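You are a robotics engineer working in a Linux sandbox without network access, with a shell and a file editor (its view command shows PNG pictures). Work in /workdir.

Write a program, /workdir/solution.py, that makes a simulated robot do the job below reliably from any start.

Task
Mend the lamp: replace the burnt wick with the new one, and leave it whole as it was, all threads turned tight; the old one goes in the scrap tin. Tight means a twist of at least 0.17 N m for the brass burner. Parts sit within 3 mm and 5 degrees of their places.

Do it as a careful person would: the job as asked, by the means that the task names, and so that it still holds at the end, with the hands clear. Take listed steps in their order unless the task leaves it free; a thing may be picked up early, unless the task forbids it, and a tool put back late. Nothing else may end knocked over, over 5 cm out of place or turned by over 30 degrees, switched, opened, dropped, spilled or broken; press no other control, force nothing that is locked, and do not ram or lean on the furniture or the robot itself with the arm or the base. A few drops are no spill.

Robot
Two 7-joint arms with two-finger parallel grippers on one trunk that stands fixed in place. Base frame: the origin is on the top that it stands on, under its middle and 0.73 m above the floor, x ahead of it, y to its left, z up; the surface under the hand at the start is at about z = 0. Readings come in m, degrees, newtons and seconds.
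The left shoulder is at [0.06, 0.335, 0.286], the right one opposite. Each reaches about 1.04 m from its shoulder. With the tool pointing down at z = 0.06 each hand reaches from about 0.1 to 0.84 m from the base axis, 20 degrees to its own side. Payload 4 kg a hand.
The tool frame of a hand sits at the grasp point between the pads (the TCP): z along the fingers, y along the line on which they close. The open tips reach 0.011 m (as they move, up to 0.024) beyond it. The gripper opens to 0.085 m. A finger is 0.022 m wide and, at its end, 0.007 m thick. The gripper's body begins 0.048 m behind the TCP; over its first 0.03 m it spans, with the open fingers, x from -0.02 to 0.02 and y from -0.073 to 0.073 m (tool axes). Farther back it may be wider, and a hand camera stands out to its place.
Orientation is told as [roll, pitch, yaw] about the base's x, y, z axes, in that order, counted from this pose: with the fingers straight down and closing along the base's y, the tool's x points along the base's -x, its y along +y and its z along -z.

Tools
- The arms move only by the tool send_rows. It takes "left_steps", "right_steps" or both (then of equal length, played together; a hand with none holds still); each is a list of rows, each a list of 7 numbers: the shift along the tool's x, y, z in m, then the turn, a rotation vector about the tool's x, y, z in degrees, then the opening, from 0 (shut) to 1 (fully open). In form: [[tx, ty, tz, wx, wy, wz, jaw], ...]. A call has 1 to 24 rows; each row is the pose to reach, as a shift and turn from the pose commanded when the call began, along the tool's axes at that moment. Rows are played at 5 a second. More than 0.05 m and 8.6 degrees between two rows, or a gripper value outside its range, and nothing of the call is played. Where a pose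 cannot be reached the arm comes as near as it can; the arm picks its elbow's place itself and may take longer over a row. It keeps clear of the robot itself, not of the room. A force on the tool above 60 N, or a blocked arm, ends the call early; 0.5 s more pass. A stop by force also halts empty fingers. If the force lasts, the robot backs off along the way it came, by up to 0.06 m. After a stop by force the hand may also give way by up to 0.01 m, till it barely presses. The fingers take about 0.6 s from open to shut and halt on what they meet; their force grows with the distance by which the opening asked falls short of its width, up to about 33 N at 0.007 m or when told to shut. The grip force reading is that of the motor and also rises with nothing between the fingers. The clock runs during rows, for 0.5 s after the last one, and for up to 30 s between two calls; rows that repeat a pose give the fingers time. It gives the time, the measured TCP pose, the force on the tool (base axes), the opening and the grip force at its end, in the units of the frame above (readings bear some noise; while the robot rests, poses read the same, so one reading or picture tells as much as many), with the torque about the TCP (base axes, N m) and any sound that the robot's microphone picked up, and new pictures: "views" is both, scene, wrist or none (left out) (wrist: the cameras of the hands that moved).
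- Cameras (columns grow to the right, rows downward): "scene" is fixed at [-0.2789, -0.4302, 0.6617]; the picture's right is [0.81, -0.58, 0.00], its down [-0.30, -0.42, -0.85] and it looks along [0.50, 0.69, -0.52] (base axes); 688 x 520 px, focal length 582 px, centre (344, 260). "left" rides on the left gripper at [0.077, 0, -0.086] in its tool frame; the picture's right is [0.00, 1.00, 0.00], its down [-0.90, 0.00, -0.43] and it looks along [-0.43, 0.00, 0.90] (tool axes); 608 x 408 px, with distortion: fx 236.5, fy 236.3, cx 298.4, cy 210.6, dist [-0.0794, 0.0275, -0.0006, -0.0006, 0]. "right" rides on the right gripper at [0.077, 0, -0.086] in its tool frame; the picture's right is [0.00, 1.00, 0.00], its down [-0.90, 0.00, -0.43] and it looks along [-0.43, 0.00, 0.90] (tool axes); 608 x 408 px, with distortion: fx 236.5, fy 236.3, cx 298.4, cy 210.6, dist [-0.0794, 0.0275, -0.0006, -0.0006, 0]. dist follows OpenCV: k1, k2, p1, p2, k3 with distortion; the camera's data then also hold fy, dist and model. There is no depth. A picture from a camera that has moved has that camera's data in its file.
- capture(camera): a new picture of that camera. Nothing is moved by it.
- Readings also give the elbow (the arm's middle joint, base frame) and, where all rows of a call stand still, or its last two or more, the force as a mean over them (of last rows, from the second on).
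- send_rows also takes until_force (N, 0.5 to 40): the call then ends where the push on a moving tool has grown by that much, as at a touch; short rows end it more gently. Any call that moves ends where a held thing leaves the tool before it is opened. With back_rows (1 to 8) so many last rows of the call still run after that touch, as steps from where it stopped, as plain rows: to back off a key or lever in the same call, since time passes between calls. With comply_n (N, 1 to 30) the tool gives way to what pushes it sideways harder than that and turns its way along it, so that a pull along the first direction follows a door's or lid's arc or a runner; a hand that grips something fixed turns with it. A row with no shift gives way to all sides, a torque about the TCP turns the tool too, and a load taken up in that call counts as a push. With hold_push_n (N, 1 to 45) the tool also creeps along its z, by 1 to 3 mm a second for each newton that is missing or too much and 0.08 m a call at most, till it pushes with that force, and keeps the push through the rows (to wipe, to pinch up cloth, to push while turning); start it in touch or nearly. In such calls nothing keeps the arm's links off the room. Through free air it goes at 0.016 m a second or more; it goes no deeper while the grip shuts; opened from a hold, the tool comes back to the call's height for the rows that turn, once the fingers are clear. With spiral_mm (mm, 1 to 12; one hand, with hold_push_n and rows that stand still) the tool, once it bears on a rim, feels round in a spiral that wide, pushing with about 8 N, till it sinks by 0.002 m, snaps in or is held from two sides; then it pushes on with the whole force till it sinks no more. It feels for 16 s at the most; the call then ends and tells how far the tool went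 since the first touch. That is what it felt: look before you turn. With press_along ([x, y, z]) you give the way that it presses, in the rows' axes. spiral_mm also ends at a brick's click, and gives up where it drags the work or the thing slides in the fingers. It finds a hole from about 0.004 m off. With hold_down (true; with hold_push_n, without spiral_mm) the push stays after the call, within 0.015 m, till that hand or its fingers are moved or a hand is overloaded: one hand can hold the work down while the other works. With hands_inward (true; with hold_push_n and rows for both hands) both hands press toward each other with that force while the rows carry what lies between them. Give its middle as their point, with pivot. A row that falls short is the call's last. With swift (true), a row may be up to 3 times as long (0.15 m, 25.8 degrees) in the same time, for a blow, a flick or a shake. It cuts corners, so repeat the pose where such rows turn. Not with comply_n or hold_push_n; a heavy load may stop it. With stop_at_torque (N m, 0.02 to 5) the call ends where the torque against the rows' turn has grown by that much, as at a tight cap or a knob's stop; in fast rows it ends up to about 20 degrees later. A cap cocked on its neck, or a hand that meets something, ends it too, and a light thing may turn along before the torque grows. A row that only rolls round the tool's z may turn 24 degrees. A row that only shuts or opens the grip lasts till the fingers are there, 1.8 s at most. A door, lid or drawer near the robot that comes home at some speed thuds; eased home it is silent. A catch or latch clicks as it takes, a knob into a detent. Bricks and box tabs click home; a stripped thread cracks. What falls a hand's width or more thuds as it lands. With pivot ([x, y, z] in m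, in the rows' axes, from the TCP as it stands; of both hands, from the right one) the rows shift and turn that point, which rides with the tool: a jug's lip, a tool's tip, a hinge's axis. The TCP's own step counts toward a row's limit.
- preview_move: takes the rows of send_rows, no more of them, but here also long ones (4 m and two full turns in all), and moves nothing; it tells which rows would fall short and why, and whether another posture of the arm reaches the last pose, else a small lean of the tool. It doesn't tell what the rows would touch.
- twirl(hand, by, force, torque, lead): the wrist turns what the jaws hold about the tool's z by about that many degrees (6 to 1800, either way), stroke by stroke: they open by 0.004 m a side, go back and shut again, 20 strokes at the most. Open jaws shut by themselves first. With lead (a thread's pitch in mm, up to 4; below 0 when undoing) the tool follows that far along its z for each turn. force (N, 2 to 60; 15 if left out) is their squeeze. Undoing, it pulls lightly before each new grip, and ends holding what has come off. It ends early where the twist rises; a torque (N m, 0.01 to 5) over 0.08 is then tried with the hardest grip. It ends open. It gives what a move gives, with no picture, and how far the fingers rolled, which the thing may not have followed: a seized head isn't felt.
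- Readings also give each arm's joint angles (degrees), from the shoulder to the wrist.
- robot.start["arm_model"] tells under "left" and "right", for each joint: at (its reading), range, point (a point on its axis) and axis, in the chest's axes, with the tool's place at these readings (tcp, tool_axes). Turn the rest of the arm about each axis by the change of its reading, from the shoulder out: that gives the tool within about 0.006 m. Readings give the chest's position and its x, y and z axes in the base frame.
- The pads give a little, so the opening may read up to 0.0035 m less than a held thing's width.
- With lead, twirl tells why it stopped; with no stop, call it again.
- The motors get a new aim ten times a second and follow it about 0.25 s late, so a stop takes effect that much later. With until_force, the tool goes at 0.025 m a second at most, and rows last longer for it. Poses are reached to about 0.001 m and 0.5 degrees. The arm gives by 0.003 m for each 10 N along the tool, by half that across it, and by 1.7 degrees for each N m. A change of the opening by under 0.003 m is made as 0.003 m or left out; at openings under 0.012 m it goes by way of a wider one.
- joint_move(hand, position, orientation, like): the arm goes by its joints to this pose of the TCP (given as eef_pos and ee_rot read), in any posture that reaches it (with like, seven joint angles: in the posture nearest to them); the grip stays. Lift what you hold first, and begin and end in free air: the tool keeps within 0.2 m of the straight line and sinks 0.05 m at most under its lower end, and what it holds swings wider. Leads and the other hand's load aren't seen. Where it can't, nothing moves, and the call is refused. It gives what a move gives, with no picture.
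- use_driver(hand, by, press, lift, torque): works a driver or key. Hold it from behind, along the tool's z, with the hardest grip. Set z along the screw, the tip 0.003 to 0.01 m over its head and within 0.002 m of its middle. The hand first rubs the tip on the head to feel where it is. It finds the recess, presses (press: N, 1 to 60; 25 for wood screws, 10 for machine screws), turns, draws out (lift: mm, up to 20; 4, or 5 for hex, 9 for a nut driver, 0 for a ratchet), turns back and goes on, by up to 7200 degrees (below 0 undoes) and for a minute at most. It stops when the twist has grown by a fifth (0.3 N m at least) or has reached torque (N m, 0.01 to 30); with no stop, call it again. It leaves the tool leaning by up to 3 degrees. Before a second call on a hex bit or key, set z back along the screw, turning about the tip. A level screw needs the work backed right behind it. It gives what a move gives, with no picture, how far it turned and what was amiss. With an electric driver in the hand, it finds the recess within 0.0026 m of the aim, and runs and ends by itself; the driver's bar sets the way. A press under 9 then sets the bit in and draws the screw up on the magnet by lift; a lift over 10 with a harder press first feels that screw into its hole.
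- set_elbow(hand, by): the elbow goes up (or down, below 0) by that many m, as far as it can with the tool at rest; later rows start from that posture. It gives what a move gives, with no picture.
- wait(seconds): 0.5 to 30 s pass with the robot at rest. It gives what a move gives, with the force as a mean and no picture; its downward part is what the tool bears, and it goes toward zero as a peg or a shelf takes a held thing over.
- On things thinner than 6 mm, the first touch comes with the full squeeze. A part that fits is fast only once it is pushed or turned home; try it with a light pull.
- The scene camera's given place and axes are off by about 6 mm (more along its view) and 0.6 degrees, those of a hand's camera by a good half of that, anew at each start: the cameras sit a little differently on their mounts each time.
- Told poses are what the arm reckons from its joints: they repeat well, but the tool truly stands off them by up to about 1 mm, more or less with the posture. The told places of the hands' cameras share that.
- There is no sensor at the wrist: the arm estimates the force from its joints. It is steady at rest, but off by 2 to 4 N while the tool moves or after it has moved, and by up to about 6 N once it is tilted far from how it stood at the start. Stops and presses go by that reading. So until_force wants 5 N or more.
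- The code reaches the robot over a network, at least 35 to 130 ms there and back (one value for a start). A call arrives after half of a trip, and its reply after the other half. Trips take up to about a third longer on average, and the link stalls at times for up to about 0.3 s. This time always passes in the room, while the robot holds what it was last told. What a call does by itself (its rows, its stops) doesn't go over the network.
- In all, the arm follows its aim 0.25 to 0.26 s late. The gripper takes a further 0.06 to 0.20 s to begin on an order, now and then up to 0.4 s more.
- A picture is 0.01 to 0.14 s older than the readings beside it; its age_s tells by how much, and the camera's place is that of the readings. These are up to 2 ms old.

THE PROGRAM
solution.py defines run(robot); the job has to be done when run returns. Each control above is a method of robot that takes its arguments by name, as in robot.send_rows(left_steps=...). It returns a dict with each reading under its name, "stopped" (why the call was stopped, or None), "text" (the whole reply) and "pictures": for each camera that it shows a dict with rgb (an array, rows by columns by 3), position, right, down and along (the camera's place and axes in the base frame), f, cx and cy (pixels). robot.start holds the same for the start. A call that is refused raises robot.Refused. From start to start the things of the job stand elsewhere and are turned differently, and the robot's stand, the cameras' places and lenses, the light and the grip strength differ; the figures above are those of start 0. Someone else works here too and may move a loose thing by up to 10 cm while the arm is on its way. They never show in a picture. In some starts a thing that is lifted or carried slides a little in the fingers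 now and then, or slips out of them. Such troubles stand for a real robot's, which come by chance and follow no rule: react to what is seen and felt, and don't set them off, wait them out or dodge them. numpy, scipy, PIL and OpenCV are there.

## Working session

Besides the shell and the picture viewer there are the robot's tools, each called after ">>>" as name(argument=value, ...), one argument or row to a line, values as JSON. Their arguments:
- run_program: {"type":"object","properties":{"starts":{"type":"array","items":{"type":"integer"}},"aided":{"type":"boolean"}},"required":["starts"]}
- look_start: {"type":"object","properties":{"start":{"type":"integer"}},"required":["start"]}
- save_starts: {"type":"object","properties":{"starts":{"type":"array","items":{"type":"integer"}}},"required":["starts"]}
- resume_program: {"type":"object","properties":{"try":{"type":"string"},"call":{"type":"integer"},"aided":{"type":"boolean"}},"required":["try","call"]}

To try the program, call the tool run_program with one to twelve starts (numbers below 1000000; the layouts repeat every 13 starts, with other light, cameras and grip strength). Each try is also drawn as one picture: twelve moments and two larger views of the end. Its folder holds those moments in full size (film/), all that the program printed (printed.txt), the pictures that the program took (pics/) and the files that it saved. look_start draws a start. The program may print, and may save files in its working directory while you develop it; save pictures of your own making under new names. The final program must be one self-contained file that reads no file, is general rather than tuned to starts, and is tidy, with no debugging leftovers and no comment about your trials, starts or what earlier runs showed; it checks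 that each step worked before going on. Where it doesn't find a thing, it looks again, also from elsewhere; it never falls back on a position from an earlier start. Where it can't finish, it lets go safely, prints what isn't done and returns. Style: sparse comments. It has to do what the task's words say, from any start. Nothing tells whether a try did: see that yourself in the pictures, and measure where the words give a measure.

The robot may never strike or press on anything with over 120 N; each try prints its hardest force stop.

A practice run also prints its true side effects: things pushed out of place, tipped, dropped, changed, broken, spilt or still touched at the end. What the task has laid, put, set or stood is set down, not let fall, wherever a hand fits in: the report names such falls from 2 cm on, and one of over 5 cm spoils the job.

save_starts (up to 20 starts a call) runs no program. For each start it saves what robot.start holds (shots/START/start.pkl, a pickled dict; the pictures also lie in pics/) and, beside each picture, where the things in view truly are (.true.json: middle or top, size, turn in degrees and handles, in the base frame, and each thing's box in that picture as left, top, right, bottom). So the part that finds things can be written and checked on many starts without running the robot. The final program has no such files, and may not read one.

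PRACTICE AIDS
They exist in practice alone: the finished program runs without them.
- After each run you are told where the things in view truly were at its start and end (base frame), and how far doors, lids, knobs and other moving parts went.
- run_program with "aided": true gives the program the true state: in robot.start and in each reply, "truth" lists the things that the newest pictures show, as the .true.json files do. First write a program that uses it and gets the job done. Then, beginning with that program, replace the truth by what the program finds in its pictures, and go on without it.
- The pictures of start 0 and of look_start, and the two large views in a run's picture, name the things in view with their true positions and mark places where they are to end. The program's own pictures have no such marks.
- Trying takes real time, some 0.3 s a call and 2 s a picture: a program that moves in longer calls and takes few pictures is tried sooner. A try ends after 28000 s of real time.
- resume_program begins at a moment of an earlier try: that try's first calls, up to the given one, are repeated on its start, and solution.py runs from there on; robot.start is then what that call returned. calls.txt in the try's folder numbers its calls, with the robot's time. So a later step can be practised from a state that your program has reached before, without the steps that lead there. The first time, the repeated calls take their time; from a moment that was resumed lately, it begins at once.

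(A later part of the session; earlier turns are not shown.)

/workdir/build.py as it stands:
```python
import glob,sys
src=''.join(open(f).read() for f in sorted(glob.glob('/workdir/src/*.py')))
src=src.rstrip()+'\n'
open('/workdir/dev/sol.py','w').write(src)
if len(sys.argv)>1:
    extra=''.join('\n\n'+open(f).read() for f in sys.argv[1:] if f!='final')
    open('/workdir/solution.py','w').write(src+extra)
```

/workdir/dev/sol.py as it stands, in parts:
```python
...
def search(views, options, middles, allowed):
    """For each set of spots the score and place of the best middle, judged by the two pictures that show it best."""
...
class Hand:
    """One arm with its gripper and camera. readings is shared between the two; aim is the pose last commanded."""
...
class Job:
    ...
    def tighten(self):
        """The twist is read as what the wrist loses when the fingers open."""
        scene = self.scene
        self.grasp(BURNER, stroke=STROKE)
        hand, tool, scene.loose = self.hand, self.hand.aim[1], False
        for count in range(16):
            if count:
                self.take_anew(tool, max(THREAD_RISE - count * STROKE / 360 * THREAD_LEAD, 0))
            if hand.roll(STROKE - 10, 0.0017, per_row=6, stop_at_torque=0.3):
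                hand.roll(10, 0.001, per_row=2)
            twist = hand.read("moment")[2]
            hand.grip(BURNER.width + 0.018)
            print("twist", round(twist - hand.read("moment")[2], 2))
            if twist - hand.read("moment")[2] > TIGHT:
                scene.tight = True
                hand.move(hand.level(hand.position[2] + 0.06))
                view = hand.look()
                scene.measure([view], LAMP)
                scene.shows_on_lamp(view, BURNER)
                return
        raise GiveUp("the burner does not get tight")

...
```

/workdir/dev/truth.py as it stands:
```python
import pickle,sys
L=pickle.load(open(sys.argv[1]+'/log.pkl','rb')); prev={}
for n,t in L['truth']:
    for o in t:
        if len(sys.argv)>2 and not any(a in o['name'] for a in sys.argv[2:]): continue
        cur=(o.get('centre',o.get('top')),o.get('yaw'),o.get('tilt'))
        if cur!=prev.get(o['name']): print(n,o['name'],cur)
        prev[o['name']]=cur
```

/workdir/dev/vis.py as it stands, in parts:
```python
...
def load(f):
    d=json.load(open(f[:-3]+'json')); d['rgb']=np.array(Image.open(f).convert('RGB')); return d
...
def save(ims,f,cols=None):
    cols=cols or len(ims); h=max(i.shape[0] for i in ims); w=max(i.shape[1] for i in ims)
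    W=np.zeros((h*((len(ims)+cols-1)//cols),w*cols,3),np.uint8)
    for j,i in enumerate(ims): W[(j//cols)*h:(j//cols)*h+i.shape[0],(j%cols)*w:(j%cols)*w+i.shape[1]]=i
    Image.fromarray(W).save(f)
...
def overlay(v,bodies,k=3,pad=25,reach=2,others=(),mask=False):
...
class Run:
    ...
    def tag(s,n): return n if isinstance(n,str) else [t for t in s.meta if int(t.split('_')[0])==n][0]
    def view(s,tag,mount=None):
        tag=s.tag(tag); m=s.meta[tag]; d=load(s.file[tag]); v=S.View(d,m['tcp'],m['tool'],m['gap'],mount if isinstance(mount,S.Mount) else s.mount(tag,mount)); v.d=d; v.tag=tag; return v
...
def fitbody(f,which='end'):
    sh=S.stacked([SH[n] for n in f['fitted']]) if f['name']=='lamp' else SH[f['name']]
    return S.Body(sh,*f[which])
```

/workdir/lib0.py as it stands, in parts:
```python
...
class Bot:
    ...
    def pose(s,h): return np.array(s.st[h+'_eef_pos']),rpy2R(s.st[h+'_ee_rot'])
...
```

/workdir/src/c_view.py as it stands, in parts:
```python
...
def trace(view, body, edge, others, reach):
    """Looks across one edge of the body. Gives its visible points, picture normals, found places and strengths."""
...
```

```bash
cd /workdir
cp -r src tmp/src_019; for s in 2 5 9 12 1 7; do echo == $s; awk '/> tighten/{f=1} /> pick chimney lamp/{f=0} f' runs/019_start$s/trace.txt | tail -11 | grep -v capture | cut -c1-200 | sed 's/send_ //; s/stop_at_torque/tq/'; done
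```

```text
== 2
  [337] 561s r n1  [0.13, 0.1387, 0.1385] [0.1, -0.3, -104.9] F [0.8, 1.4, 0.7] M [-0.06, 0.26, -0.04] gap 0.0692  
  [338] 562s r n1  [0.1299, 0.1388, 0.1386] [0.1, 0.0, -104.9] F [0.7, 0.9, 0.9] M [-0.01, 0.21, -0.03] gap 0.0491  
  [339] 567s r n20 {'tq': 0.3} [0.1293, 0.1386, 0.1382] [-0.1, -0.5, -171.5] F [0.6, -0.1, 1.6] M [-0.32, 0.29, -0.27] gap 0.0491 STOP row 14 (right hand): the torque grew by the amo
  [340] 568s r n6  [0.1295, 0.1398, 0.1377] [-0.1, -0.4, 179.8] F [-0.7, 1.8, 3.8] M [-0.34, 0.24, 0.6] gap 0.0491  
  [341] 570s r n1  [0.1296, 0.1391, 0.1373] [-0.1, -0.4, 179.1] F [-0.3, 1.3, 0.4] M [-0.31, 0.16, -0.01] gap 0.0689  
  [342] 571s r n2  [0.1293, 0.1393, 0.1977] [-0.2, -0.3, 179.2] F [0.3, 0.3, 1.1] M [-0.01, 0.25, -0.05] gap 0.0689  
    fit ['343_right'] lamp@[0.1293, 0.1395, 0.0001] ax[-0.001, 0.0, 1.0] moved [-0.2, 0.8, 0.1] sup 0.85 
> shows_on_lamp burner t=571
    fit ['343_right'] burner@[0.129, 0.1395, 0.112] ax[0.006, 0.004, 1.0] moved [-0.1, 0.1, -0.0] sup 0.48 
    -> shows_on_lamp True
== 5
  [283] 473s r n1  [0.1763, 0.165, 0.1383] [0.0, 0.0, -105.0] F [0.2, -0.9, -2.4] M [0.14, 0.06, 0.08] gap 0.0688  
  [284] 475s r n1  [0.1762, 0.1649, 0.1385] [-0.1, 0.0, -105.0] F [0.0, -0.9, -2.2] M [0.15, 0.01, 0.09] gap 0.049  
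  [285] 478s r n20 {'tq': 0.3} [0.1761, 0.1651, 0.1382] [-0.1, 0.1, -167.5] F [2.8, 0.9, -1.0] M [-0.08, 0.39, -0.1] gap 0.049 STOP row 13 (right hand): the torque grew by the amount
  [286] 480s r n6  [0.1763, 0.1652, 0.138] [0.0, 0.2, -176.4] F [1.4, 0.3, 0.8] M [-0.18, 0.15, 0.54] gap 0.049  
  [287] 482s r n1  [0.1761, 0.1651, 0.1365] [0.0, 0.2, -177.4] F [0.7, 1.2, -1.7] M [-0.22, 0.07, 0.11] gap 0.0688  
  [288] 482s r n2  [0.176, 0.1647, 0.1971] [-0.1, 0.2, -177.4] F [1.3, -1.0, -0.9] M [0.15, 0.05, -0.15] gap 0.0684  
    fit ['289_right'] lamp@[0.1758, 0.1648, -0.0] ax[0.001, -0.001, 1.0] moved [-0.4, -0.2, -0.0] sup 0.85 
> shows_on_lamp burner t=482
    fit ['289_right'] burner@[0.1758, 0.1647, 0.112] ax[0.006, -0.0, 1.0] moved [0.1, 0.1, 0.1] sup 0.60 
    -> shows_on_lamp True
== 9
  [332] 519s l n1  [0.1536, 0.0794, 0.1384] [0.2, 0.0, 104.8] F [-0.9, 2.8, -1.1] M [-0.47, -0.29, -0.04] gap 0.0691  
  [333] 520s l n1  [0.1532, 0.0793, 0.1384] [0.3, 0.0, 104.8] F [-0.8, 3.2, -1.2] M [-0.46, -0.26, -0.07] gap 0.0499  
  [334] 524s l n20 {'tq': 0.3} [0.1531, 0.0792, 0.1381] [0.1, 0.2, 32.2] F [0.5, 1.0, -1.6] M [-0.18, -0.08, -0.07] gap 0.0496 STOP row 15 (left hand): the torque grew by the amount 
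  [335] 526s l n6  [0.1535, 0.0791, 0.138] [0.1, 0.2, 23.3] F [0.6, -0.6, 2.5] M [0.1, 0.14, 0.48] gap 0.0496  
  [336] 527s l n1  [0.1535, 0.0792, 0.1369] [0.1, 0.2, 22.3] F [2.1, -0.5, 0.1] M [0.05, 0.23, 0.01] gap 0.0688  
  [337] 528s l n2  [0.1531, 0.0794, 0.1974] [-0.1, 0.2, 22.3] F [1.5, -0.7, -0.6] M [0.1, 0.03, -0.18] gap 0.0688  
    fit ['338_left'] lamp@[0.1535, 0.0792, 0.0002] ax[0.002, 0.002, 1.0] moved [0.5, -0.2, 0.2] sup 0.76 
> shows_on_lamp burner t=528
    fit ['338_left'] burner@[0.1537, 0.0795, 0.1121] ax[0.001, 0.001, 1.0] moved [-0.0, 0.0, -0.0] sup 0.39 
    -> shows_on_lamp False
== 12
  [336] 517s r n1  [0.1407, 0.032, 0.1381] [0.0, 0.1, -105.0] F [-0.6, 0.7, 0.4] M [-0.13, -0.1, -0.21] gap 0.0692  
  [337] 519s r n1  [0.141, 0.032, 0.1382] [0.1, 0.1, -105.0] F [-0.4, 0.6, 0.5] M [-0.12, -0.1, -0.09] gap 0.0508  
  [338] 523s r n20 {'tq': 0.3} [0.1409, 0.0321, 0.138] [0.2, 0.1, -150.8] F [-0.2, 0.2, 1.1] M [-0.06, 0.01, -0.17] gap 0.0508 STOP row 10 (right hand): the torque grew by the amount
  [339] 524s r n6  [0.1409, 0.0321, 0.138] [0.2, 0.1, -159.7] F [-0.3, -1.0, 3.3] M [0.23, -0.04, 0.37] gap 0.0508  
  [340] 526s r n1  [0.1407, 0.0324, 0.1367] [0.2, 0.1, -160.3] F [-0.5, -0.2, 0.5] M [0.18, 0.07, -0.15] gap 0.0688  
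  [341] 527s r n2  [0.1404, 0.0321, 0.1971] [0.2, 0.1, -160.2] F [-0.8, 0.3, -0.7] M [0.0, -0.08, 0.05] gap 0.0688  
    fit ['342_right'] lamp@[0.1405, 0.0321, 0.0] ax[0.0, 0.0, 1.0] moved [-0.4, -0.1, 0.0] sup 0.82 
> shows_on_lamp burner t=527
    fit ['342_right'] burner@[0.1403, 0.032, 0.1121] ax[0.006, 0.005, 1.0] moved [-0.0, 0.0, 0.0] sup 0.54 
    -> shows_on_lamp True
== 1
  [297] 479s l n1  [0.2458, 0.2551, 0.1379] [0.0, -0.1, 179.9] F [0.0, -2.7, -0.3] M [0.36, 0.02, -0.02] gap 0.0688  
  [298] 480s l n1  [0.2459, 0.255, 0.1379] [0.1, -0.1, 179.8] F [-0.1, -2.7, -0.1] M [0.37, 0.02, -0.02] gap 0.0504  
  [299] 484s l n20 {'tq': 0.3} [0.2458, 0.2548, 0.1377] [0.0, -0.1, 132.7] F [0.6, -1.6, -0.3] M [0.26, 0.03, -0.16] gap 0.0504 STOP row 10 (left hand): the torque grew by the amount
  [300] 486s l n6  [0.2458, 0.2548, 0.1377] [0.1, -0.1, 123.9] F [-0.3, -1.7, 2.9] M [0.35, 0.25, 0.33] gap 0.0504  
  [301] 487s l n1  [0.2456, 0.2551, 0.1367] [0.1, -0.1, 123.2] F [-0.8, -1.8, -0.8] M [0.31, -0.04, 0.03] gap 0.0684  
  [302] 488s l n2  [0.2458, 0.255, 0.1973] [-0.1, 0.0, 123.2] F [-1.2, -1.9, 0.3] M [0.34, -0.07, 0.04] gap 0.0684  
    fit ['303_left'] lamp@[0.2454, 0.2552, -0.0] ax[0.001, -0.0, 1.0] moved [0.0, -0.1, -0.0] sup 0.85 
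> shows_on_lamp burner t=488
    fit ['303_left'] burner@[0.2453, 0.2552, 0.112] ax[0.005, -0.003, 1.0] moved [-0.1, -0.1, 0.0] sup 0.48 
    -> shows_on_lamp True
== 7
  [285] 450s r n1  [0.207, 0.1824, 0.1383] [0.2, 0.0, -105.0] F [0.9, 1.1, 0.5] M [-0.12, 0.29, 0.1] gap 0.0688  
  [286] 451s r n1  [0.2075, 0.1825, 0.1384] [0.3, 0.1, -105.1] F [1.0, 1.1, 0.9] M [-0.13, 0.29, 0.08] gap 0.0493  
  [287] 455s r n20 {'tq': 0.3} [0.2079, 0.1825, 0.1383] [0.2, 0.0, -153.9] F [0.6, -0.1, 0.0] M [-0.18, 0.38, 0.0] gap 0.0493 STOP row 10 (right hand): the torque grew by the amount 
  [288] 457s r n6  [0.2079, 0.1825, 0.1383] [0.2, 0.0, -163.0] F [0.9, 0.1, 3.2] M [-0.26, 0.25, 0.25] gap 0.0493  
  [289] 458s r n1  [0.2078, 0.1826, 0.137] [0.2, 0.0, -163.5] F [-0.1, 1.5, 1.1] M [-0.22, 0.16, 0.01] gap 0.0685  
  [290] 459s r n2  [0.208, 0.1822, 0.1974] [0.1, 0.0, -163.5] F [1.4, 0.5, -0.2] M [-0.37, 0.31, 0.04] gap 0.0685  
    fit ['291_right'] lamp@[0.2073, 0.1825, 0.0] ax[-0.001, -0.001, 1.0] moved [-0.1, -0.1, 0.0] sup 0.86 
> shows_on_lamp burner t=459
    fit ['291_right'] burner@[0.2073, 0.1821, 0.1119] ax[0.005, 0.001, 1.0] moved [0.3, -0.3, -0.2] sup 0.54 
    -> shows_on_lamp True
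```

```bash
cd /workdir && cat > dev/sec.py <<'EOF'
import sys,re
# python3 dev/sec.py RUN 'start regex' nlines [which]
L=[l.rstrip() for l in open(f'/workdir/runs/{sys.argv[1]}/trace.txt') if 'capture' not in l and not l.rstrip().endswith(' ok')]
idx=[i for i,l in enumerate(L) if re.search(sys.argv[2],l)]
if len(sys.argv)>4: idx=[idx[int(sys.argv[4])]]
n=int(sys.argv[3])
for i in idx:
    for l in (L[i:i+n] if n>0 else L[max(i+n,0):i+1]):
        l=re.sub(r' M \[[^\]]*\]','',l).replace('send_ ','').replace("{'until_force': ",'{').replace('0.','.').replace(', ',' ')
        l=re.sub(r'\((left|right) hand\): ','',l); print(re.sub(' +',' ',l)[:170])
    print('--')
EOF
python3 - <<'EOF'
import pickle,glob
for f in sorted(glob.glob('/workdir/runs/019*/log.pkl')):
    L=pickle.load(open(f,'rb'))
    print(f[14:26],[(n,{a:b for a,b in r.items() if not a.startswith(('left','right','chest','text','clock','stopped','truth'))}) for n,nm,k,r in L['replies'] if nm=='send_rows' and any(not a.startswith(('left','right','chest','text','clock','stopped','truth')) for a in r)], 'tq stops',sum('torque grew' in (r.get('stopped') or '') for n,nm,k,r in L['replies']), 'grip',max(r.get('right_grasp_force',0) for *_,r in L['replies']))
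EOF
python3 dev/sec.py 019_start9 '> fit_on burner' 22 0;  python3 dev/sec.py 019_start9 '> fit_on burner' 18 1; python3 dev/truth.py runs/019_start9 "lamp base" burner "new wick" | tail -32 | head -20
```

```text
019_start1/l [(5, {'head pan, tilt': [31.1, 66.5]}), (6, {'head pan, tilt': [31.1, 66.5]}), (10, {'head pan, tilt': [31.1, 66.5]}), (13, {'head pan, tilt': [31.1, 66.5]}), (16, {'head pan, tilt': [31.1, 66.5]}), (20, {'head pan, tilt': [31.1, 66.5]}), (23, {'head pan, tilt': [31.1, 66.5]}), (26, {'head pan, tilt': [31.1, 66.5]}), (31, {'head pan, tilt': [31.1, 66.5]}), (33, {'head pan, tilt': [31.1, 66.5]}), (36, {'head pan, tilt': [31.1, 66.5]}), (38, {'head pan, tilt': [31.1, 66.5]}), (40, {'head pan, tilt': [31.1, 66.5]}), (42, {'head pan, tilt': [31.1, 66.5]}), (44, {'head pan, tilt': [31.1, 66.5]}), (46, {'head pan, tilt': [31.1, 66.5]}), (47, {'head pan, tilt': [31.1, 66.5]}), (49, {'head pan, tilt': [31.1, 66.5]}), (50, {'head pan, tilt': [31.1, 66.5]}), (52, {'head pan, tilt': [31.1, 66.5]}), (54, {'head pan, tilt': [31.1, 66.5]}), (56, {'head pan, tilt': [31.1, 66.5]}), (57, {'head pan, tilt': [31.1, 66.5]}), (58, {'head pan, tilt': [31.1, 66.5]}), (59, {'head pan, tilt': [31.1, 66.5]}), (61, {'head pan, tilt': [31.1, 66.5]}), (62, {'head pan, tilt': [31.1, 66.5]}), (63, {'head pan, tilt': [31.1, 66.5]}), (64, {'head pan, tilt': [31.1, 66.5]}), (66, {'head pan, tilt': [31.1, 66.5]}), (69, {'head pan, tilt': [31.1, 66.5]}), (71, {'head pan, tilt': [31.1, 66.5]}), (74, {'head pan, tilt': [31.1, 66.5]}), (76, {'head pan, tilt': [31.1, 66.5]}), (78, {'head pan, tilt': [31.1, 66.5]}), (80, {'head pan, tilt': [31.1, 66.5]}), (82, {'head pan, tilt': [31.1, 66.5]}), (83, {'head pan, tilt': [31.1, 66.5]}), (85, {'head pan, tilt': [31.1, 66.5]}), (86, {'head pan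, tilt': [31.1, 66.5]}), (87, {'head pan, tilt': [31.1, 66.5]}), (88, {'head pan, tilt': [31.1, 66.5]}), (90, {'head pan, tilt': [31.1, 66.5]}), (91, {'head pan, tilt': [31.1, 66.5]}), (92, {'head pan, tilt': [31.1, 66.5]}), (93, {'head pan, tilt': [31.1, 66.5]}), (94, {'head pan, tilt': [31.1, 66.5]}), (96, {'head pan, tilt': [31.1, 66.5]}), (97, {'head pan, tilt': [31.1, 66.5]}), (98, {'head pan, tilt': [31.1, 66.5]}), (99, {'head pan, tilt': [31.1, 66.5]}), (100, {'head pan, tilt': [31.1, 66.5]}), (102, {'head pan, tilt': [31.1, 66.5]}), (103, {'head pan, tilt': [31.1, 66.5]}), (104, {'head pan, tilt': [31.1, 66.5]}), (105, {'head pan, tilt': [31.1, 66.5]}), (106, {'head pan, tilt': [31.1, 66.5]}), (108, {'head pan, tilt': [31.1, 66.5]}), (109, {'head pan, tilt': [31.1, 66.5]}), (110, {'head pan, tilt': [31.1, 66.5]}), (111, {'head pan, tilt': [31.1, 66.5]}), (112, {'head pan, tilt': [31.1, 66.5]}), (114, {'head pan, tilt': [31.1, 66.5]}), (115, {'head pan, tilt': [31.1, 66.5]}), (116, {'head pan, tilt': [31.1, 66.5]}), (117, {'head pan, tilt': [31.1, 66.5]}), (118, {'head pan, tilt': [31.1, 66.5]}), (120, {'head pan, tilt': [31.1, 66.5]}), (121, {'head pan, tilt': [31.1, 66.5]}), (122, {'head pan, tilt': [31.1, 66.5]}), (123, {'head pan, tilt': [31.1, 66.5]}), (124, {'head pan, tilt': [31.1, 66.5]}), (127, {'head pan, tilt': [31.1, 66.5]}), (129, {'head pan, tilt': [31.1, 66.5]}), (131, {'head pan, tilt': [31.1, 66.5]}), (132, {'head pan, tilt': [31.1, 66.5]}), (134, {'head pan, tilt': [31.1, 66.5]}), (135, {'head pan, tilt': [31.1, 66.5]}), (137, {'head pan, tilt': [31.1, 66.5]}), (139, {'head pan, tilt': [31.1, 66.5]}), (141, {'head pan, tilt': [31.1, 66.5]}), (142, {'head pan, tilt': [31.1, 66.5]}), (143, {'head pan, tilt': [31.1, 66.5]}), (144, {'head pan, tilt':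 [31.1, 66.5]}), (146, {'head pan, tilt': [31.1, 66.5]}), (147, {'head pan, tilt': [31.1, 66.5]}), (148, {'head pan, tilt': [31.1, 66.5]}), (149, {'head pan, tilt': [31.1, 66.5]}), (151, {'head pan, tilt': [31.1, 66.5]}), (157, {'head pan, tilt': [31.1, 66.5]}), (159, {'head pan, tilt': [31.1, 66.5]}), (162, {'head pan, tilt': [31.1, 66.5]}), (164, {'head pan, tilt': [31.1, 66.5]}), (166, {'head pan, tilt': [31.1, 66.5]}), (168, {'head pan, tilt': [31.1, 66.5]}), (170, {'head pan, tilt': [31.1, 66.5]}), (171, {'head pan, tilt': [31.1, 66.5]}), (173, {'head pan, tilt': [31.1, 66.5]}), (174, {'head pan, tilt': [31.1, 66.5]}), (176, {'head pan, tilt': [31.1, 66.5]}), (178, {'head pan, tilt': [31.1, 66.5]}), (180, {'head pan, tilt': [31.1, 66.5]}), (181, {'head pan, tilt': [31.1, 66.5]}), (182, {'head pan, tilt': [31.1, 66.5]}), (183, {'head pan, tilt': [31.1, 66.5]}), (185, {'head pan, tilt': [31.1, 66.5]}), (186, {'head pan, tilt': [31.1, 66.5]}), (187, {'head pan, tilt': [31.1, 66.5]}), (188, {'head pan, tilt': [31.1, 66.5]}), (190, {'head pan, tilt': [31.1, 66.5]}), (193, {'head pan, tilt': [31.1, 66.5]}), (195, {'head pan, tilt': [31.1, 66.5]}), (198, {'head pan, tilt': [31.1, 66.5]}), (200, {'head pan, tilt': [31.1, 66.5]}), (202, {'head pan, tilt': [31.1, 66.5]}), (204, {'head pan, tilt': [31.1, 66.5]}), (206, {'head pan, tilt': [31.1, 66.5]}), (207, {'head pan, tilt': [31.1, 66.5]}), (209, {'head pan, tilt': [31.1, 66.5]}), (211, {'head pan, tilt': [31.1, 66.5]}), (213, {'head pan, tilt': [31.1, 66.5]}), (214, {'head pan, tilt': [31.1, 66.5]}), (215, {'head pan, tilt': [31.1, 66.5]}), (216, {'head pan, tilt': [31.1, 66.5]}), (218, {'head pan, tilt': [31.1, 66.5]}), (219, {'head pan, tilt': [31.1, 66.5]}), (220, {'head pan, tilt': [31.1, 66.5]}), (221, {'head pan, tilt':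 [31.1, 66.5]}), (222, {'head pan, tilt': [31.1, 66.5]}), (224, {'head pan, tilt': [31.1, 66.5]}), (230, {'head pan, tilt': [31.1, 66.5]}), (232, {'head pan, tilt': [31.1, 66.5]}), (234, {'head pan, tilt': [31.1, 66.5]}), (235, {'head pan, tilt': [31.1, 66.5]}), (237, {'head pan, tilt': [31.1, 66.5]}), (239, {'head pan, tilt': [31.1, 66.5]}), (241, {'head pan, tilt': [31.1, 66.5]}), (242, {'head pan, tilt': [31.1, 66.5]}), (243, {'head pan, tilt': [31.1, 66.5]}), (244, {'head pan, tilt': [31.1, 66.5]}), (246, {'head pan, tilt': [31.1, 66.5]}), (247, {'head pan, tilt': [31.1, 66.5]}), (248, {'head pan, tilt': [31.1, 66.5]}), (249, {'head pan, tilt': [31.1, 66.5]}), (250, {'head pan, tilt': [31.1, 66.5]}), (252, {'head pan, tilt': [31.1, 66.5]}), (255, {'head pan, tilt': [31.1, 66.5]}), (257, {'head pan, tilt': [31.1, 66.5]}), (259, {'head pan, tilt': [31.1, 66.5]}), (260, {'head pan, tilt': [31.1, 66.5]}), (262, {'head pan, tilt': [31.1, 66.5]}), (263, {'head pan, tilt': [31.1, 66.5]}), (264, {'head pan, tilt': [31.1, 66.5]}), (265, {'head pan, tilt': [31.1, 66.5]}), (267, {'head pan, tilt': [31.1, 66.5]}), (268, {'head pan, tilt': [31.1, 66.5]}), (269, {'head pan, tilt': [31.1, 66.5]}), (270, {'head pan, tilt': [31.1, 66.5]}), (271, {'head pan, tilt': [31.1, 66.5]}), (273, {'head pan, tilt': [31.1, 66.5]}), (274, {'head pan, tilt': [31.1, 66.5]}), (275, {'head pan, tilt': [31.1, 66.5]}), (276, {'head pan, tilt': [31.1, 66.5]}), (277, {'head pan, tilt': [31.1, 66.5]}), (279, {'head pan, tilt': [31.1, 66.5]}), (280, {'head pan, tilt': [31.1, 66.5]}), (281, {'head pan, tilt': [31.1, 66.5]}), (282, {'head pan, tilt': [31.1, 66.5]}), (283, {'head pan, tilt': [31.1, 66.5]}), (285, {'head pan, tilt': [31.1, 66.5]}), (286, {'head pan, tilt': [31.1, 66.5]}), (287, {'head pan, tilt':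 [31.1, 66.5]}), (288, {'head pan, tilt': [31.1, 66.5]}), (289, {'head pan, tilt': [31.1, 66.5]}), (291, {'head pan, tilt': [31.1, 66.5]}), (292, {'head pan, tilt': [31.1, 66.5]}), (293, {'head pan, tilt': [31.1, 66.5]}), (294, {'head pan, tilt': [31.1, 66.5]}), (295, {'head pan, tilt': [31.1, 66.5]}), (297, {'head pan, tilt': [31.1, 66.5]}), (298, {'head pan, tilt': [31.1, 66.5]}), (299, {'head pan, tilt': [31.1, 66.5]}), (300, {'head pan, tilt': [31.1, 66.5]}), (301, {'head pan, tilt': [31.1, 66.5]}), (302, {'head pan, tilt': [31.1, 66.5]}), (304, {'head pan, tilt': [31.1, 66.5]}), (307, {'head pan, tilt': [31.1, 66.5]}), (309, {'head pan, tilt': [31.1, 66.5]}), (311, {'head pan, tilt': [31.1, 66.5]}), (312, {'head pan, tilt': [31.1, 66.5]}), (314, {'head pan, tilt': [31.1, 66.5]}), (316, {'head pan, tilt': [31.1, 66.5]}), (318, {'head pan, tilt': [31.1, 66.5]}), (319, {'head pan, tilt': [31.1, 66.5]}), (320, {'head pan, tilt': [31.1, 66.5]}), (321, {'head pan, tilt': [31.1, 66.5]}), (323, {'head pan, tilt': [31.1, 66.5]}), (324, {'head pan, tilt': [31.1, 66.5]}), (325, {'head pan, tilt': [31.1, 66.5]}), (326, {'head pan, tilt': [31.1, 66.5]}), (328, {'head pan, tilt': [31.1, 66.5]}), (330, {'head pan, tilt': [31.1, 66.5]}), (331, {'head pan, tilt': [31.1, 66.5]}), (332, {'head pan, tilt': [31.1, 66.5]}), (333, {'head pan, tilt': [31.1, 66.5]}), (335, {'head pan, tilt': [31.1, 66.5]}), (336, {'head pan, tilt': [31.1, 66.5]}), (337, {'head pan, tilt': [31.1, 66.5]}), (338, {'head pan, tilt': [31.1, 66.5]}), (340, {'head pan, tilt': [31.1, 66.5]}), (343, {'head pan, tilt': [31.1, 66.5]}), (345, {'head pan, tilt': [31.1, 66.5]}), (347, {'head pan, tilt': [31.1, 66.5]}), (348, {'head pan, tilt': [31.1, 66.5]}), (350, {'head pan, tilt': [31.1, 66.5]}), (352, {'head pan, tilt':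 [31.1, 66.5]}), (354, {'head pan, tilt': [31.1, 66.5]}), (355, {'head pan, tilt': [31.1, 66.5]}), (356, {'head pan, tilt': [31.1, 66.5]}), (357, {'head pan, tilt': [31.1, 66.5]}), (359, {'head pan, tilt': [31.1, 66.5]}), (360, {'head pan, tilt': [31.1, 66.5]}), (361, {'head pan, tilt': [31.1, 66.5]}), (362, {'head pan, tilt': [31.1, 66.5]}), (363, {'head pan, tilt': [31.1, 66.5]}), (365, {'head pan, tilt': [31.1, 66.5]})] tq stops 1 grip 39.3
019_start12/ [] tq stops 1 grip 43.3
019_start2/l [] tq stops 1 grip 23.4
019_start5/l [] tq stops 1 grip 28.4
019_start7/l [] tq stops 1 grip 38.2
019_start9/l [] tq stops 2 grip 34.0
> fit_on burner t=364
 fit ['237_left'] burner@[.1929 .0688 .1874] ax[.001 -.003 1.0] moved [-.5 .6 -.1] sup .65
 fit ['237_left'] burner@[.1911 .0692 .1885] ax[.009 -.006 1.0] moved [-2.1 .8 1.1] sup .69
 fit ['237_left'] lamp@[.1526 .0788 .0001] ax[.003 .002 1.0] moved [-.2 -.5 .1] sup .78
 [238] 366s l n3 [.1528 .0791 .2134] [.1 .0 -15.1] F [2.0 1.9 .7] gap .0505
 [239] 368s l n12 {6} [.1537 .0791 .1795] [.1 .1 -15.1] F [-1.1 1.8 .5] gap .0499 STOP row 10 touch; the commanded pose now lies on the row's line as far along as the too
 [240] 370s l n4 [.1531 .0793 .2144] [.1 .1 -15.0] F [1.8 3.3 .9] gap .0499
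!! Trouble the burner does not go on
> recover t=370
 [241] 371s l n1 [.153 .0793 .2141] [.1 .1 -15.1] F [1.6 3.4 1.1] gap .0499
> place t=371
 [243] 372s l n1 [.153 .0793 .2149] [.1 .0 -15.1] F [1.3 3.4 1.1] gap .0499
 fit ['244_left'] burner@[.1532 .0789 .1891] ax[-.001 -.001 1.0] moved [-.2 .2 .0] sup .52
 fit ['244_left'] burner@[.1494 .0799 .1908] ax[.06 -.018 .998] moved [-2.5 .8 1.7] sup .70
 [245] 373s l n4 [.1726 .0014 .2142] [.1 .2 -2.3] F [2.3 2.9 -3.7] gap .0499
 [246] 375s l n6 [.1959 -.0892 .1495] [.1 -.2 27.4] F [.8 3.7 .1] gap .0499
 [247] 377s l n6 [.2843 -.1216 .0862] [-.1 -.2 57.1] F [1.1 .5 -.6] gap .0499
 [248] 378s l n5 [.3595 -.1493 .0859] [.2 -.1 69.7] F [-.9 1.1 -2.8] gap .0499
> set_down burner t=378
 fit ['249_left'] burner@[.3585 -.1528 .0618] ax[.024 .056 .998] moved [-.0 -.0 .0] sup .67
 fit ['249_left'] burner@[.3584 -.1531 .0619] ax[.027 .063 .998] moved [-.1 -.2 .1] sup .66
 [250] 379s l n1 [.3596 -.1497 .0867] [-.2 -3.4 69.6] F [1.2 .5 -2.2] gap .0499
--
> fit_on burner t=411
 fit ['275_left'] burner@[.1932 .0685 .1868] ax[-.0 -.0 1.0] moved [-.0 .1 -.0] sup .70
 fit ['275_left'] burner@[.1915 .0689 .1878] ax[.009 -.002 1.0] moved [-1.5 .5 1.0] sup .76
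 fit ['275_left'] lamp@[.1527 .0793 .0001] ax[.003 .002 1.0] moved [-.1 .4 .1] sup .78
 [276] 412s l n3 [.1526 .0795 .2122] [.0 .0 -15.2] F [2.3 .1 -2.1] gap .0508
 [277] 415s l n12 {6} [.1535 .0795 .1654] [.0 .1 -15.2] F [.2 1.5 1.0] gap .0508
 [278] 418s l n14 {6} [.1537 .0796 .1466] [.0 .1 -15.1] F [-.3 1.6 -.6] gap .0508 STOP row 10 touch; the commanded pose now lies on the row's line as far along as the too
 [279] 420s l n5 [.1537 .0789 .1672] [.0 .0 -15.1] F [-.9 1.8 -1.8] gap .0508
 [280] 420s l n1 {6} [.1533 .0797 .1667] [.0 .0 -15.1] F [-.2 1.3 -2.1] gap .0508
 [281] 423s l n14 {6} [.1526 .0793 .1409] [.0 .1 -15.2] F [.4 1.4 3.8] gap .0508 STOP row 12 touch; the commanded pose now lies on the row's line as far along as the tool
 [282] 424s l n1 [.1526 .0794 .1408] [.1 .1 -15.2] F [.3 1.6 3.2] gap .0707
 [283] 426s l n4 [.153 .079 .2042] [.0 .0 -15.2] F [1.0 .4 -3.7] gap .0707
 fit ['284_left'] lamp@[.1529 .0792 .0001] ax[.003 .001 1.0] moved [-.1 -.4 .1] sup .75
> shows_on_lamp burner t=426
 fit ['284_left'] burner@[.1533 .0793 .1152] ax[.002 .002 1.0] moved [-.0 .0 .1] sup .37
 -> shows_on_lamp False
!! Trouble the burner is not seen on its seat
> recover t=426
--
86 brass burner ([0.153, 0.079, 0.136], -9.0, 0)
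92 brass burner ([0.153, 0.079, 0.136], 111.0, 0)
98 brass burner ([0.153, 0.079, 0.137], -129.0, 0)
104 brass burner ([0.153, 0.079, 0.137], -9.0, 0)
110 brass burner ([0.153, 0.079, 0.138], 111.0, 0)
116 brass burner ([0.153, 0.079, 0.138], -128.0, 0)
126 brass burner ([0.152, 0.079, 0.138], -8.0, 0)
143 brass burner ([0.152, 0.08, 0.149], -8.0, 0)
147 brass burner ([0.153, 0.08, 0.211], -8.0, 0)
152 brass burner ([0.36, -0.15, 0.083], -8.0, 0)
157 brass burner ([0.361, -0.15, 0.023], -8.0, 0)
207 new wick ([0.048, -0.164, 0.083], -17.0, 0)
212 new wick ([0.181, 0.051, 0.21], -17.0, 0)
218 new wick ([0.153, 0.08, 0.143], -17.0, 0)
232 brass burner ([0.361, -0.151, 0.083], -8.0, 0)
237 brass burner ([0.193, 0.069, 0.21], -144.0, 0)
244 brass burner ([0.153, 0.079, 0.212], -144.0, 3)
249 brass burner ([0.36, -0.149, 0.083], -59.0, 3)
251 brass burner ([0.36, -0.149, 0.084], -59.0, 1)
256 brass burner ([0.359, -0.148, 0.023], -60.0, 0)
```

```bash
cd /workdir
for s in 2 5 9 12 1 7; do echo == $s; awk '/> fit_on/{f=1;print $3,$4} /shows_on_lamp|Trouble/{f=0} f&&/STOP/' runs/019_start$s/trace.txt | sed 's/.*} //; s/ M \[[^]]*\]//; s/STOP.*//; s/\] \[[^]]*\] F/] F/' | tr '\n' ';' | sed 's/0\././g; s/, / /g; s/;\([a-z]\)/\n\1/g'; echo; done; python3 dev/sec.py 019_start2 'Trouble' -8;  python3 dev/sec.py 019_start2 'Trouble' 30 | grep -v "joint\| n1 "; python3 dev/sec.py 019_start12 'has moved' -7
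```

```text
== 2
new wick;[.1301 .1381 .1555] F [1.3 -.1 2.5] gap .0228 
burner t=463;[.1299 .1387 .1407] F [-.5 1.1 1.6] gap .0491 
chimney t=595;[.1283 .14 .2548] F [-.1 1.2 3.0] gap .0355 ;
== 5
new wick;[.1761 .1647 .1563] F [.1 -.3 -.2] gap .0228 
burner t=374;[.1759 .1647 .1412] F [.1 .7 -.5] gap .0509 
chimney t=507;[.176 .1651 .2549] F [.2 -.9 -.2] gap .0357 ;
== 9
new wick;[.1536 .079 .1563] F [2.4 2.8 1.2] gap .0229 
burner t=364;[.1537 .0791 .1795] F [-1.1 1.8 .5] gap .0499 
burner t=411;[.1537 .0796 .1466] F [-.3 1.6 -.6] gap .0508 ;[.1526 .0793 .1409] F [.4 1.4 3.8] gap .0508 
chimney t=552;[.1541 .0794 .255] F [1.3 .8 1.0] gap .0353 ;
== 12
new wick;[.141 .0329 .1562] F [4.1 1.2 1.2] gap .0228 
burner t=370;[.1418 .0323 .1654] F [.6 .8 -1.3] gap .0508 
burner t=417;[.1417 .0321 .141] F [-.2 1.6 .5] gap .0492 
chimney t=551;[.1406 .0328 .2552] F [-.2 -.4 -.1] gap .0352 ;
== 1
new wick;[.2449 .2567 .156] F [1.3 .4 .9] gap .0229 
burner t=380;[.2451 .256 .141] F [-1.3 -3.3 .3] gap .0508 
chimney t=510;[.2451 .2549 .2728] F [-.9 -3.4 1.9] gap .0356 
chimney t=555;[.2456 .2545 .255] F [.0 -1.5 1.2] gap .0353 ;
== 7
new wick;[.2077 .1823 .1558] F [.3 .1 .6] gap .0227 
burner t=354;[.2079 .182 .1416] F [1.7 .3 .7] gap .0509 
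chimney t=482;[.2079 .1829 .2554] F [1.0 1.0 .0] gap .0352 ;
 [230] 374s r n16 {7} [.3154 -.1196 .026] [.1 -.1 -135.1] F [-.7 .1 2.0] gap .0813
 fit ['231_right'] burner@[.3156 -.1195 .0] ax[.0 .001 1.0] moved [.5 .3 .0] sup .71
 [232] 376s r n1 [.3154 -.1196 .0259] [.1 .0 -135.1] F [-.3 -.1 2.0] gap .05
> place lamp t=376
 [234] 377s r n3 [.3156 -.1192 .0868] [.1 .1 -135.1] F [-.4 .5 -1.5] gap .0411
 fit ['235_right'] burner@[.3153 -.1194 .0608] ax[-.003 .0 1.0] moved [-.0 -.0 .0] sup .06
 fit ['235_right'] burner@[.3175 -.1172 .0687] ax[.015 .018 1.0] moved [2.6 2.6 7.9] sup .15
 [236] 378s r n5 [.3139 -.1194 .0861] [.1 .0 -135.1] F [-.1 .2 .0] gap .0 STOP row 1 the held thing left the tool
!! Trouble stopped in row 1 the held thing left the tool; the commanded pose is now the measured one
--
!! Trouble stopped in row 1 the held thing left the tool; the commanded pose is now the measured one
> recover t=378
 [239] 382s r n7 [.3135 -.1195 .3608] [.1 .2 -135.1] F [-.6 .7 -.4] gap .0399
> survey t=382
> look_on_lamp t=382
> ways_to_hold burner burner@[.1295 .1385 .115] ax[-.001 -.0 1.0] t=382
 ways [(.01 'r') (.01 'r') (.02 'r') (.02 'r') (.03 'r')] cpu .1
 [244] 388s r n4 [.1293 .1386 .2034] [.0 -.1 -105.1] F [-.4 .6 -.2] gap .0813
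 fit ['245_right'] lamp@[.1294 .1384 .0] ax[-.001 -.0 1.0] moved [-.2 -.0 .0] sup .79
> shows_on_lamp burner t=388
 fit ['245_right'] burner@[.1291 .1386 .1151] ax[-.001 -.001 1.0] moved [-.1 .1 .1] sup .25
 -> shows_on_lamp False
 [246] 390s r n4 [.1291 .1384 .3594] [.0 -.1 -105.1] F [-.5 1.0 .7] gap .0813
--
 [194] 301s l n9 [.2407 -.155 .0854] [.0 -.2 39.6] F [2.6 .1 .1] gap .0524
 [196] 304s l n9 [.241 -.1555 .086] [.2 -.3 105.2] F [1.5 1.2 .3] gap .0524
 [198] 306s l n9 [.2405 -.1552 .0857] [-.3 -.3 169.9] F [1.5 -.4 1.2] gap .0524
 [200] 309s l n9 [.2412 -.1553 .0858] [-.2 -.3 104.9] F [1.2 -1.2 2.0] gap .0524
 fit ['192_left' '195_left' '199_left'] new wick@[.2378 -.1578 -.0] ax[-.0 .0 1.0] moved [-3.5 -2.7 -.0] sup .02 mount [-1.0 .5 -8.9 3.7 -5.0 -2.2]
 find 1 new wick@[.2009 -.2422 .0] ax[.0 .0 1.0] score .87 near
 fit ['192_left' '195_left' '199_left'] new wick@[.1979 -.2426 .0001] ax[.001 .001 1.0] moved [-2.9 -.4 .1] sup .58 mount [-.9 .3 -8.9 2.9 -5.3 -2.3]
!! Trouble the new wick has moved
--
```

```bash
cd /workdir && python3 dev/sec.py 019_start12 '> fit_on burner' 16 0 | grep -v "^>" | cut -c1-135; python3 dev/sec.py 019_start1 '> fit_on chimney' 16 0| grep -v "^>"| cut -c1-135; python3 dev/truth.py runs/019_start12 burner "new wick" | sed -n 14,22p;  python3 dev/truth.py runs/019_start1 chimney burner| tail -12|head -7
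```

```text
 fit ['247_right'] burner@[.177 .0526 .1869] ax[.002 .003 1.0] moved [-.5 -.4 -.0] sup .63
 fit ['247_right'] burner@[.1767 .0525 .1873] ax[-.003 .001 1.0] moved [-1.0 -.6 .4] sup .67
 fit ['247_right'] lamp@[.1408 .0319 .0] ax[.003 .0 1.0] moved [-.3 -.7 .0] sup .73
 [248] 371s r n3 [.1412 .0324 .2128] [-.2 .1 29.8] F [.5 .6 -.1] gap .0508
 [249] 375s r n12 {6} [.1418 .0323 .1654] [-.2 .1 29.8] F [.6 .8 -1.3] gap .0508 STOP row 12 touch; the commanded pose now lies on the 
 [250] 376s r n5 [.1412 .0326 .2129] [-.2 .1 29.8] F [-.3 .5 -1.1] gap .0508
!! Trouble the burner does not go on
 [251] 377s r n1 [.1411 .0324 .2124] [-.2 .1 29.8] F [-.3 .4 -1.0] gap .0508
 [253] 378s r n1 [.1411 .0324 .2125] [-.2 .1 29.8] F [-.3 .5 -.9] gap .0508
 fit ['254_right'] burner@[.1405 .0318 .1872] ax[-.001 .004 1.0] moved [-.5 -.4 -.0] sup .64
 fit ['254_right'] burner@[.1401 .0316 .1877] ax[-.003 .002 1.0] moved [-1.0 -.6 .5] sup .63
 [255] 379s r n3 [.158 .0733 .2129] [-.2 .2 29.8] F [1.1 1.7 -.7] gap .0508
 [256] 381s r n4 [.175 .1135 .1487] [-.3 .1 29.8] F [.0 .3 -.5] gap .0508
--
 fit ['322_left'] chimney@[.2127 .2283 .1868] ax[.002 -.002 1.0] moved [.0 -.2 .0] sup .75
 fit ['322_left'] chimney@[.2126 .2282 .1868] ax[.002 -.002 1.0] moved [-.0 -.2 -.0] sup .77
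 fit ['322_left'] lamp@[.2451 .2558 .0] ax[.001 -.003 1.0] moved [-.3 .4 -.0] sup .90
 [323] 512s l n3 [.2461 .2556 .3134] [-.1 -.1 -14.0] F [-2.2 -2.6 .0] gap .0356
 [324] 515s l n12 {6} [.2451 .2549 .2728] [-.2 -.1 -14.1] F [-.9 -3.4 1.9] gap .0356 STOP row 12 touch; the commanded pose now lies on 
 [325] 516s l n5 [.2448 .2553 .3144] [.0 .0 -14.1] F [-.9 -1.4 -2.2] gap .0356
!! Trouble the chimney does not go on
 [326] 517s l n1 [.245 .2552 .3141] [-.1 .0 -14.1] F [-.9 -1.3 -2.2] gap .0356
 [328] 518s l n1 [.245 .2552 .3141] [-.1 .0 -14.1] F [-.9 -1.3 -2.1] gap .0356
 fit ['329_left'] chimney@[.2447 .2554 .1873] ax[.003 -.001 1.0] moved [.1 -.1 .1] sup .71
 fit ['329_left'] chimney@[.2417 .2528 .1865] ax[.018 .012 1.0] moved [-1.8 -1.8 -.7] sup .63
 [330] 519s l n3 [.2207 .2017 .314] [-.1 .0 -14.2] F [.1 -1.5 -.5] gap .0356
 [331] 521s l n5 [.197 .1472 .2501] [.1 .0 -14.1] F [.2 -3.7 1.0] gap .0356
--
192 new wick ([0.223, -0.196, 0.023], 160.0, 0)
195 new wick ([0.198, -0.243, 0.023], 163.0, 0)
215 new wick ([0.198, -0.242, 0.082], 163.0, 0)
220 new wick ([0.13, 0.074, 0.21], 162.0, 0)
226 new wick ([0.141, 0.032, 0.143], 162.0, 0)
242 brass burner ([0.21, 0.195, 0.083], 46.0, 0)
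247 brass burner ([0.178, 0.054, 0.21], -179.0, 0)
254 brass burner ([0.141, 0.033, 0.21], -179.0, 0)
259 brass burner ([0.21, 0.196, 0.083], -179.0, 0)
284 brass burner ([0.245, 0.256, 0.136], -58.0, 0)
290 brass burner ([0.245, 0.256, 0.136], -168.0, 0)
296 brass burner ([0.245, 0.256, 0.135], 83.0, 0)
303 brass burner ([0.245, 0.256, 0.135], 27.0, 0)
317 glass chimney ([0.3, 0.09, 0.135], -136.0, 0)
322 glass chimney ([0.213, 0.228, 0.262], -51.0, 0)
329 glass chimney ([0.245, 0.255, 0.262], -51.0, 0)
```

```bash
cd /workdir && cat > dev/t15.py <<'EOF'
from vis import *
ims=[]
def ov(R,tag,k=4,pad=12,which=0):
    fs=[f for f in R.fits if f['tags']==[R.tag(tag)]]; seen={}
    for f in fs: seen.setdefault(f['name'],f)
    v=R.view(tag,fs[-1]['offset']); bs=[fitbody(f) for f in seen.values()]
    return overlay(v,bs,k=k,pad=pad)
a=Run('019_start9'); ims.append(ov(a,237)); ims.append(ov(a,284)); ims.append(ov(a,212))
b=Run('019_start1'); t=[f['tags'][0] for f in b.fits if f['name']=='chimney' and f['held']]; print(t); ims.append(ov(b,t[8],k=3))
save(ims,'/workdir/tmp/a.png',4)
EOF
python3 build.py; python3 dev/t15.py
```

```text
['055_left', '055_left', '060_left', '060_left', '317_left', '317_left', '322_left', '322_left', '329_left', '329_left', '334_left', '334_left', '353_left', '353_left', '358_left', '358_left']
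```

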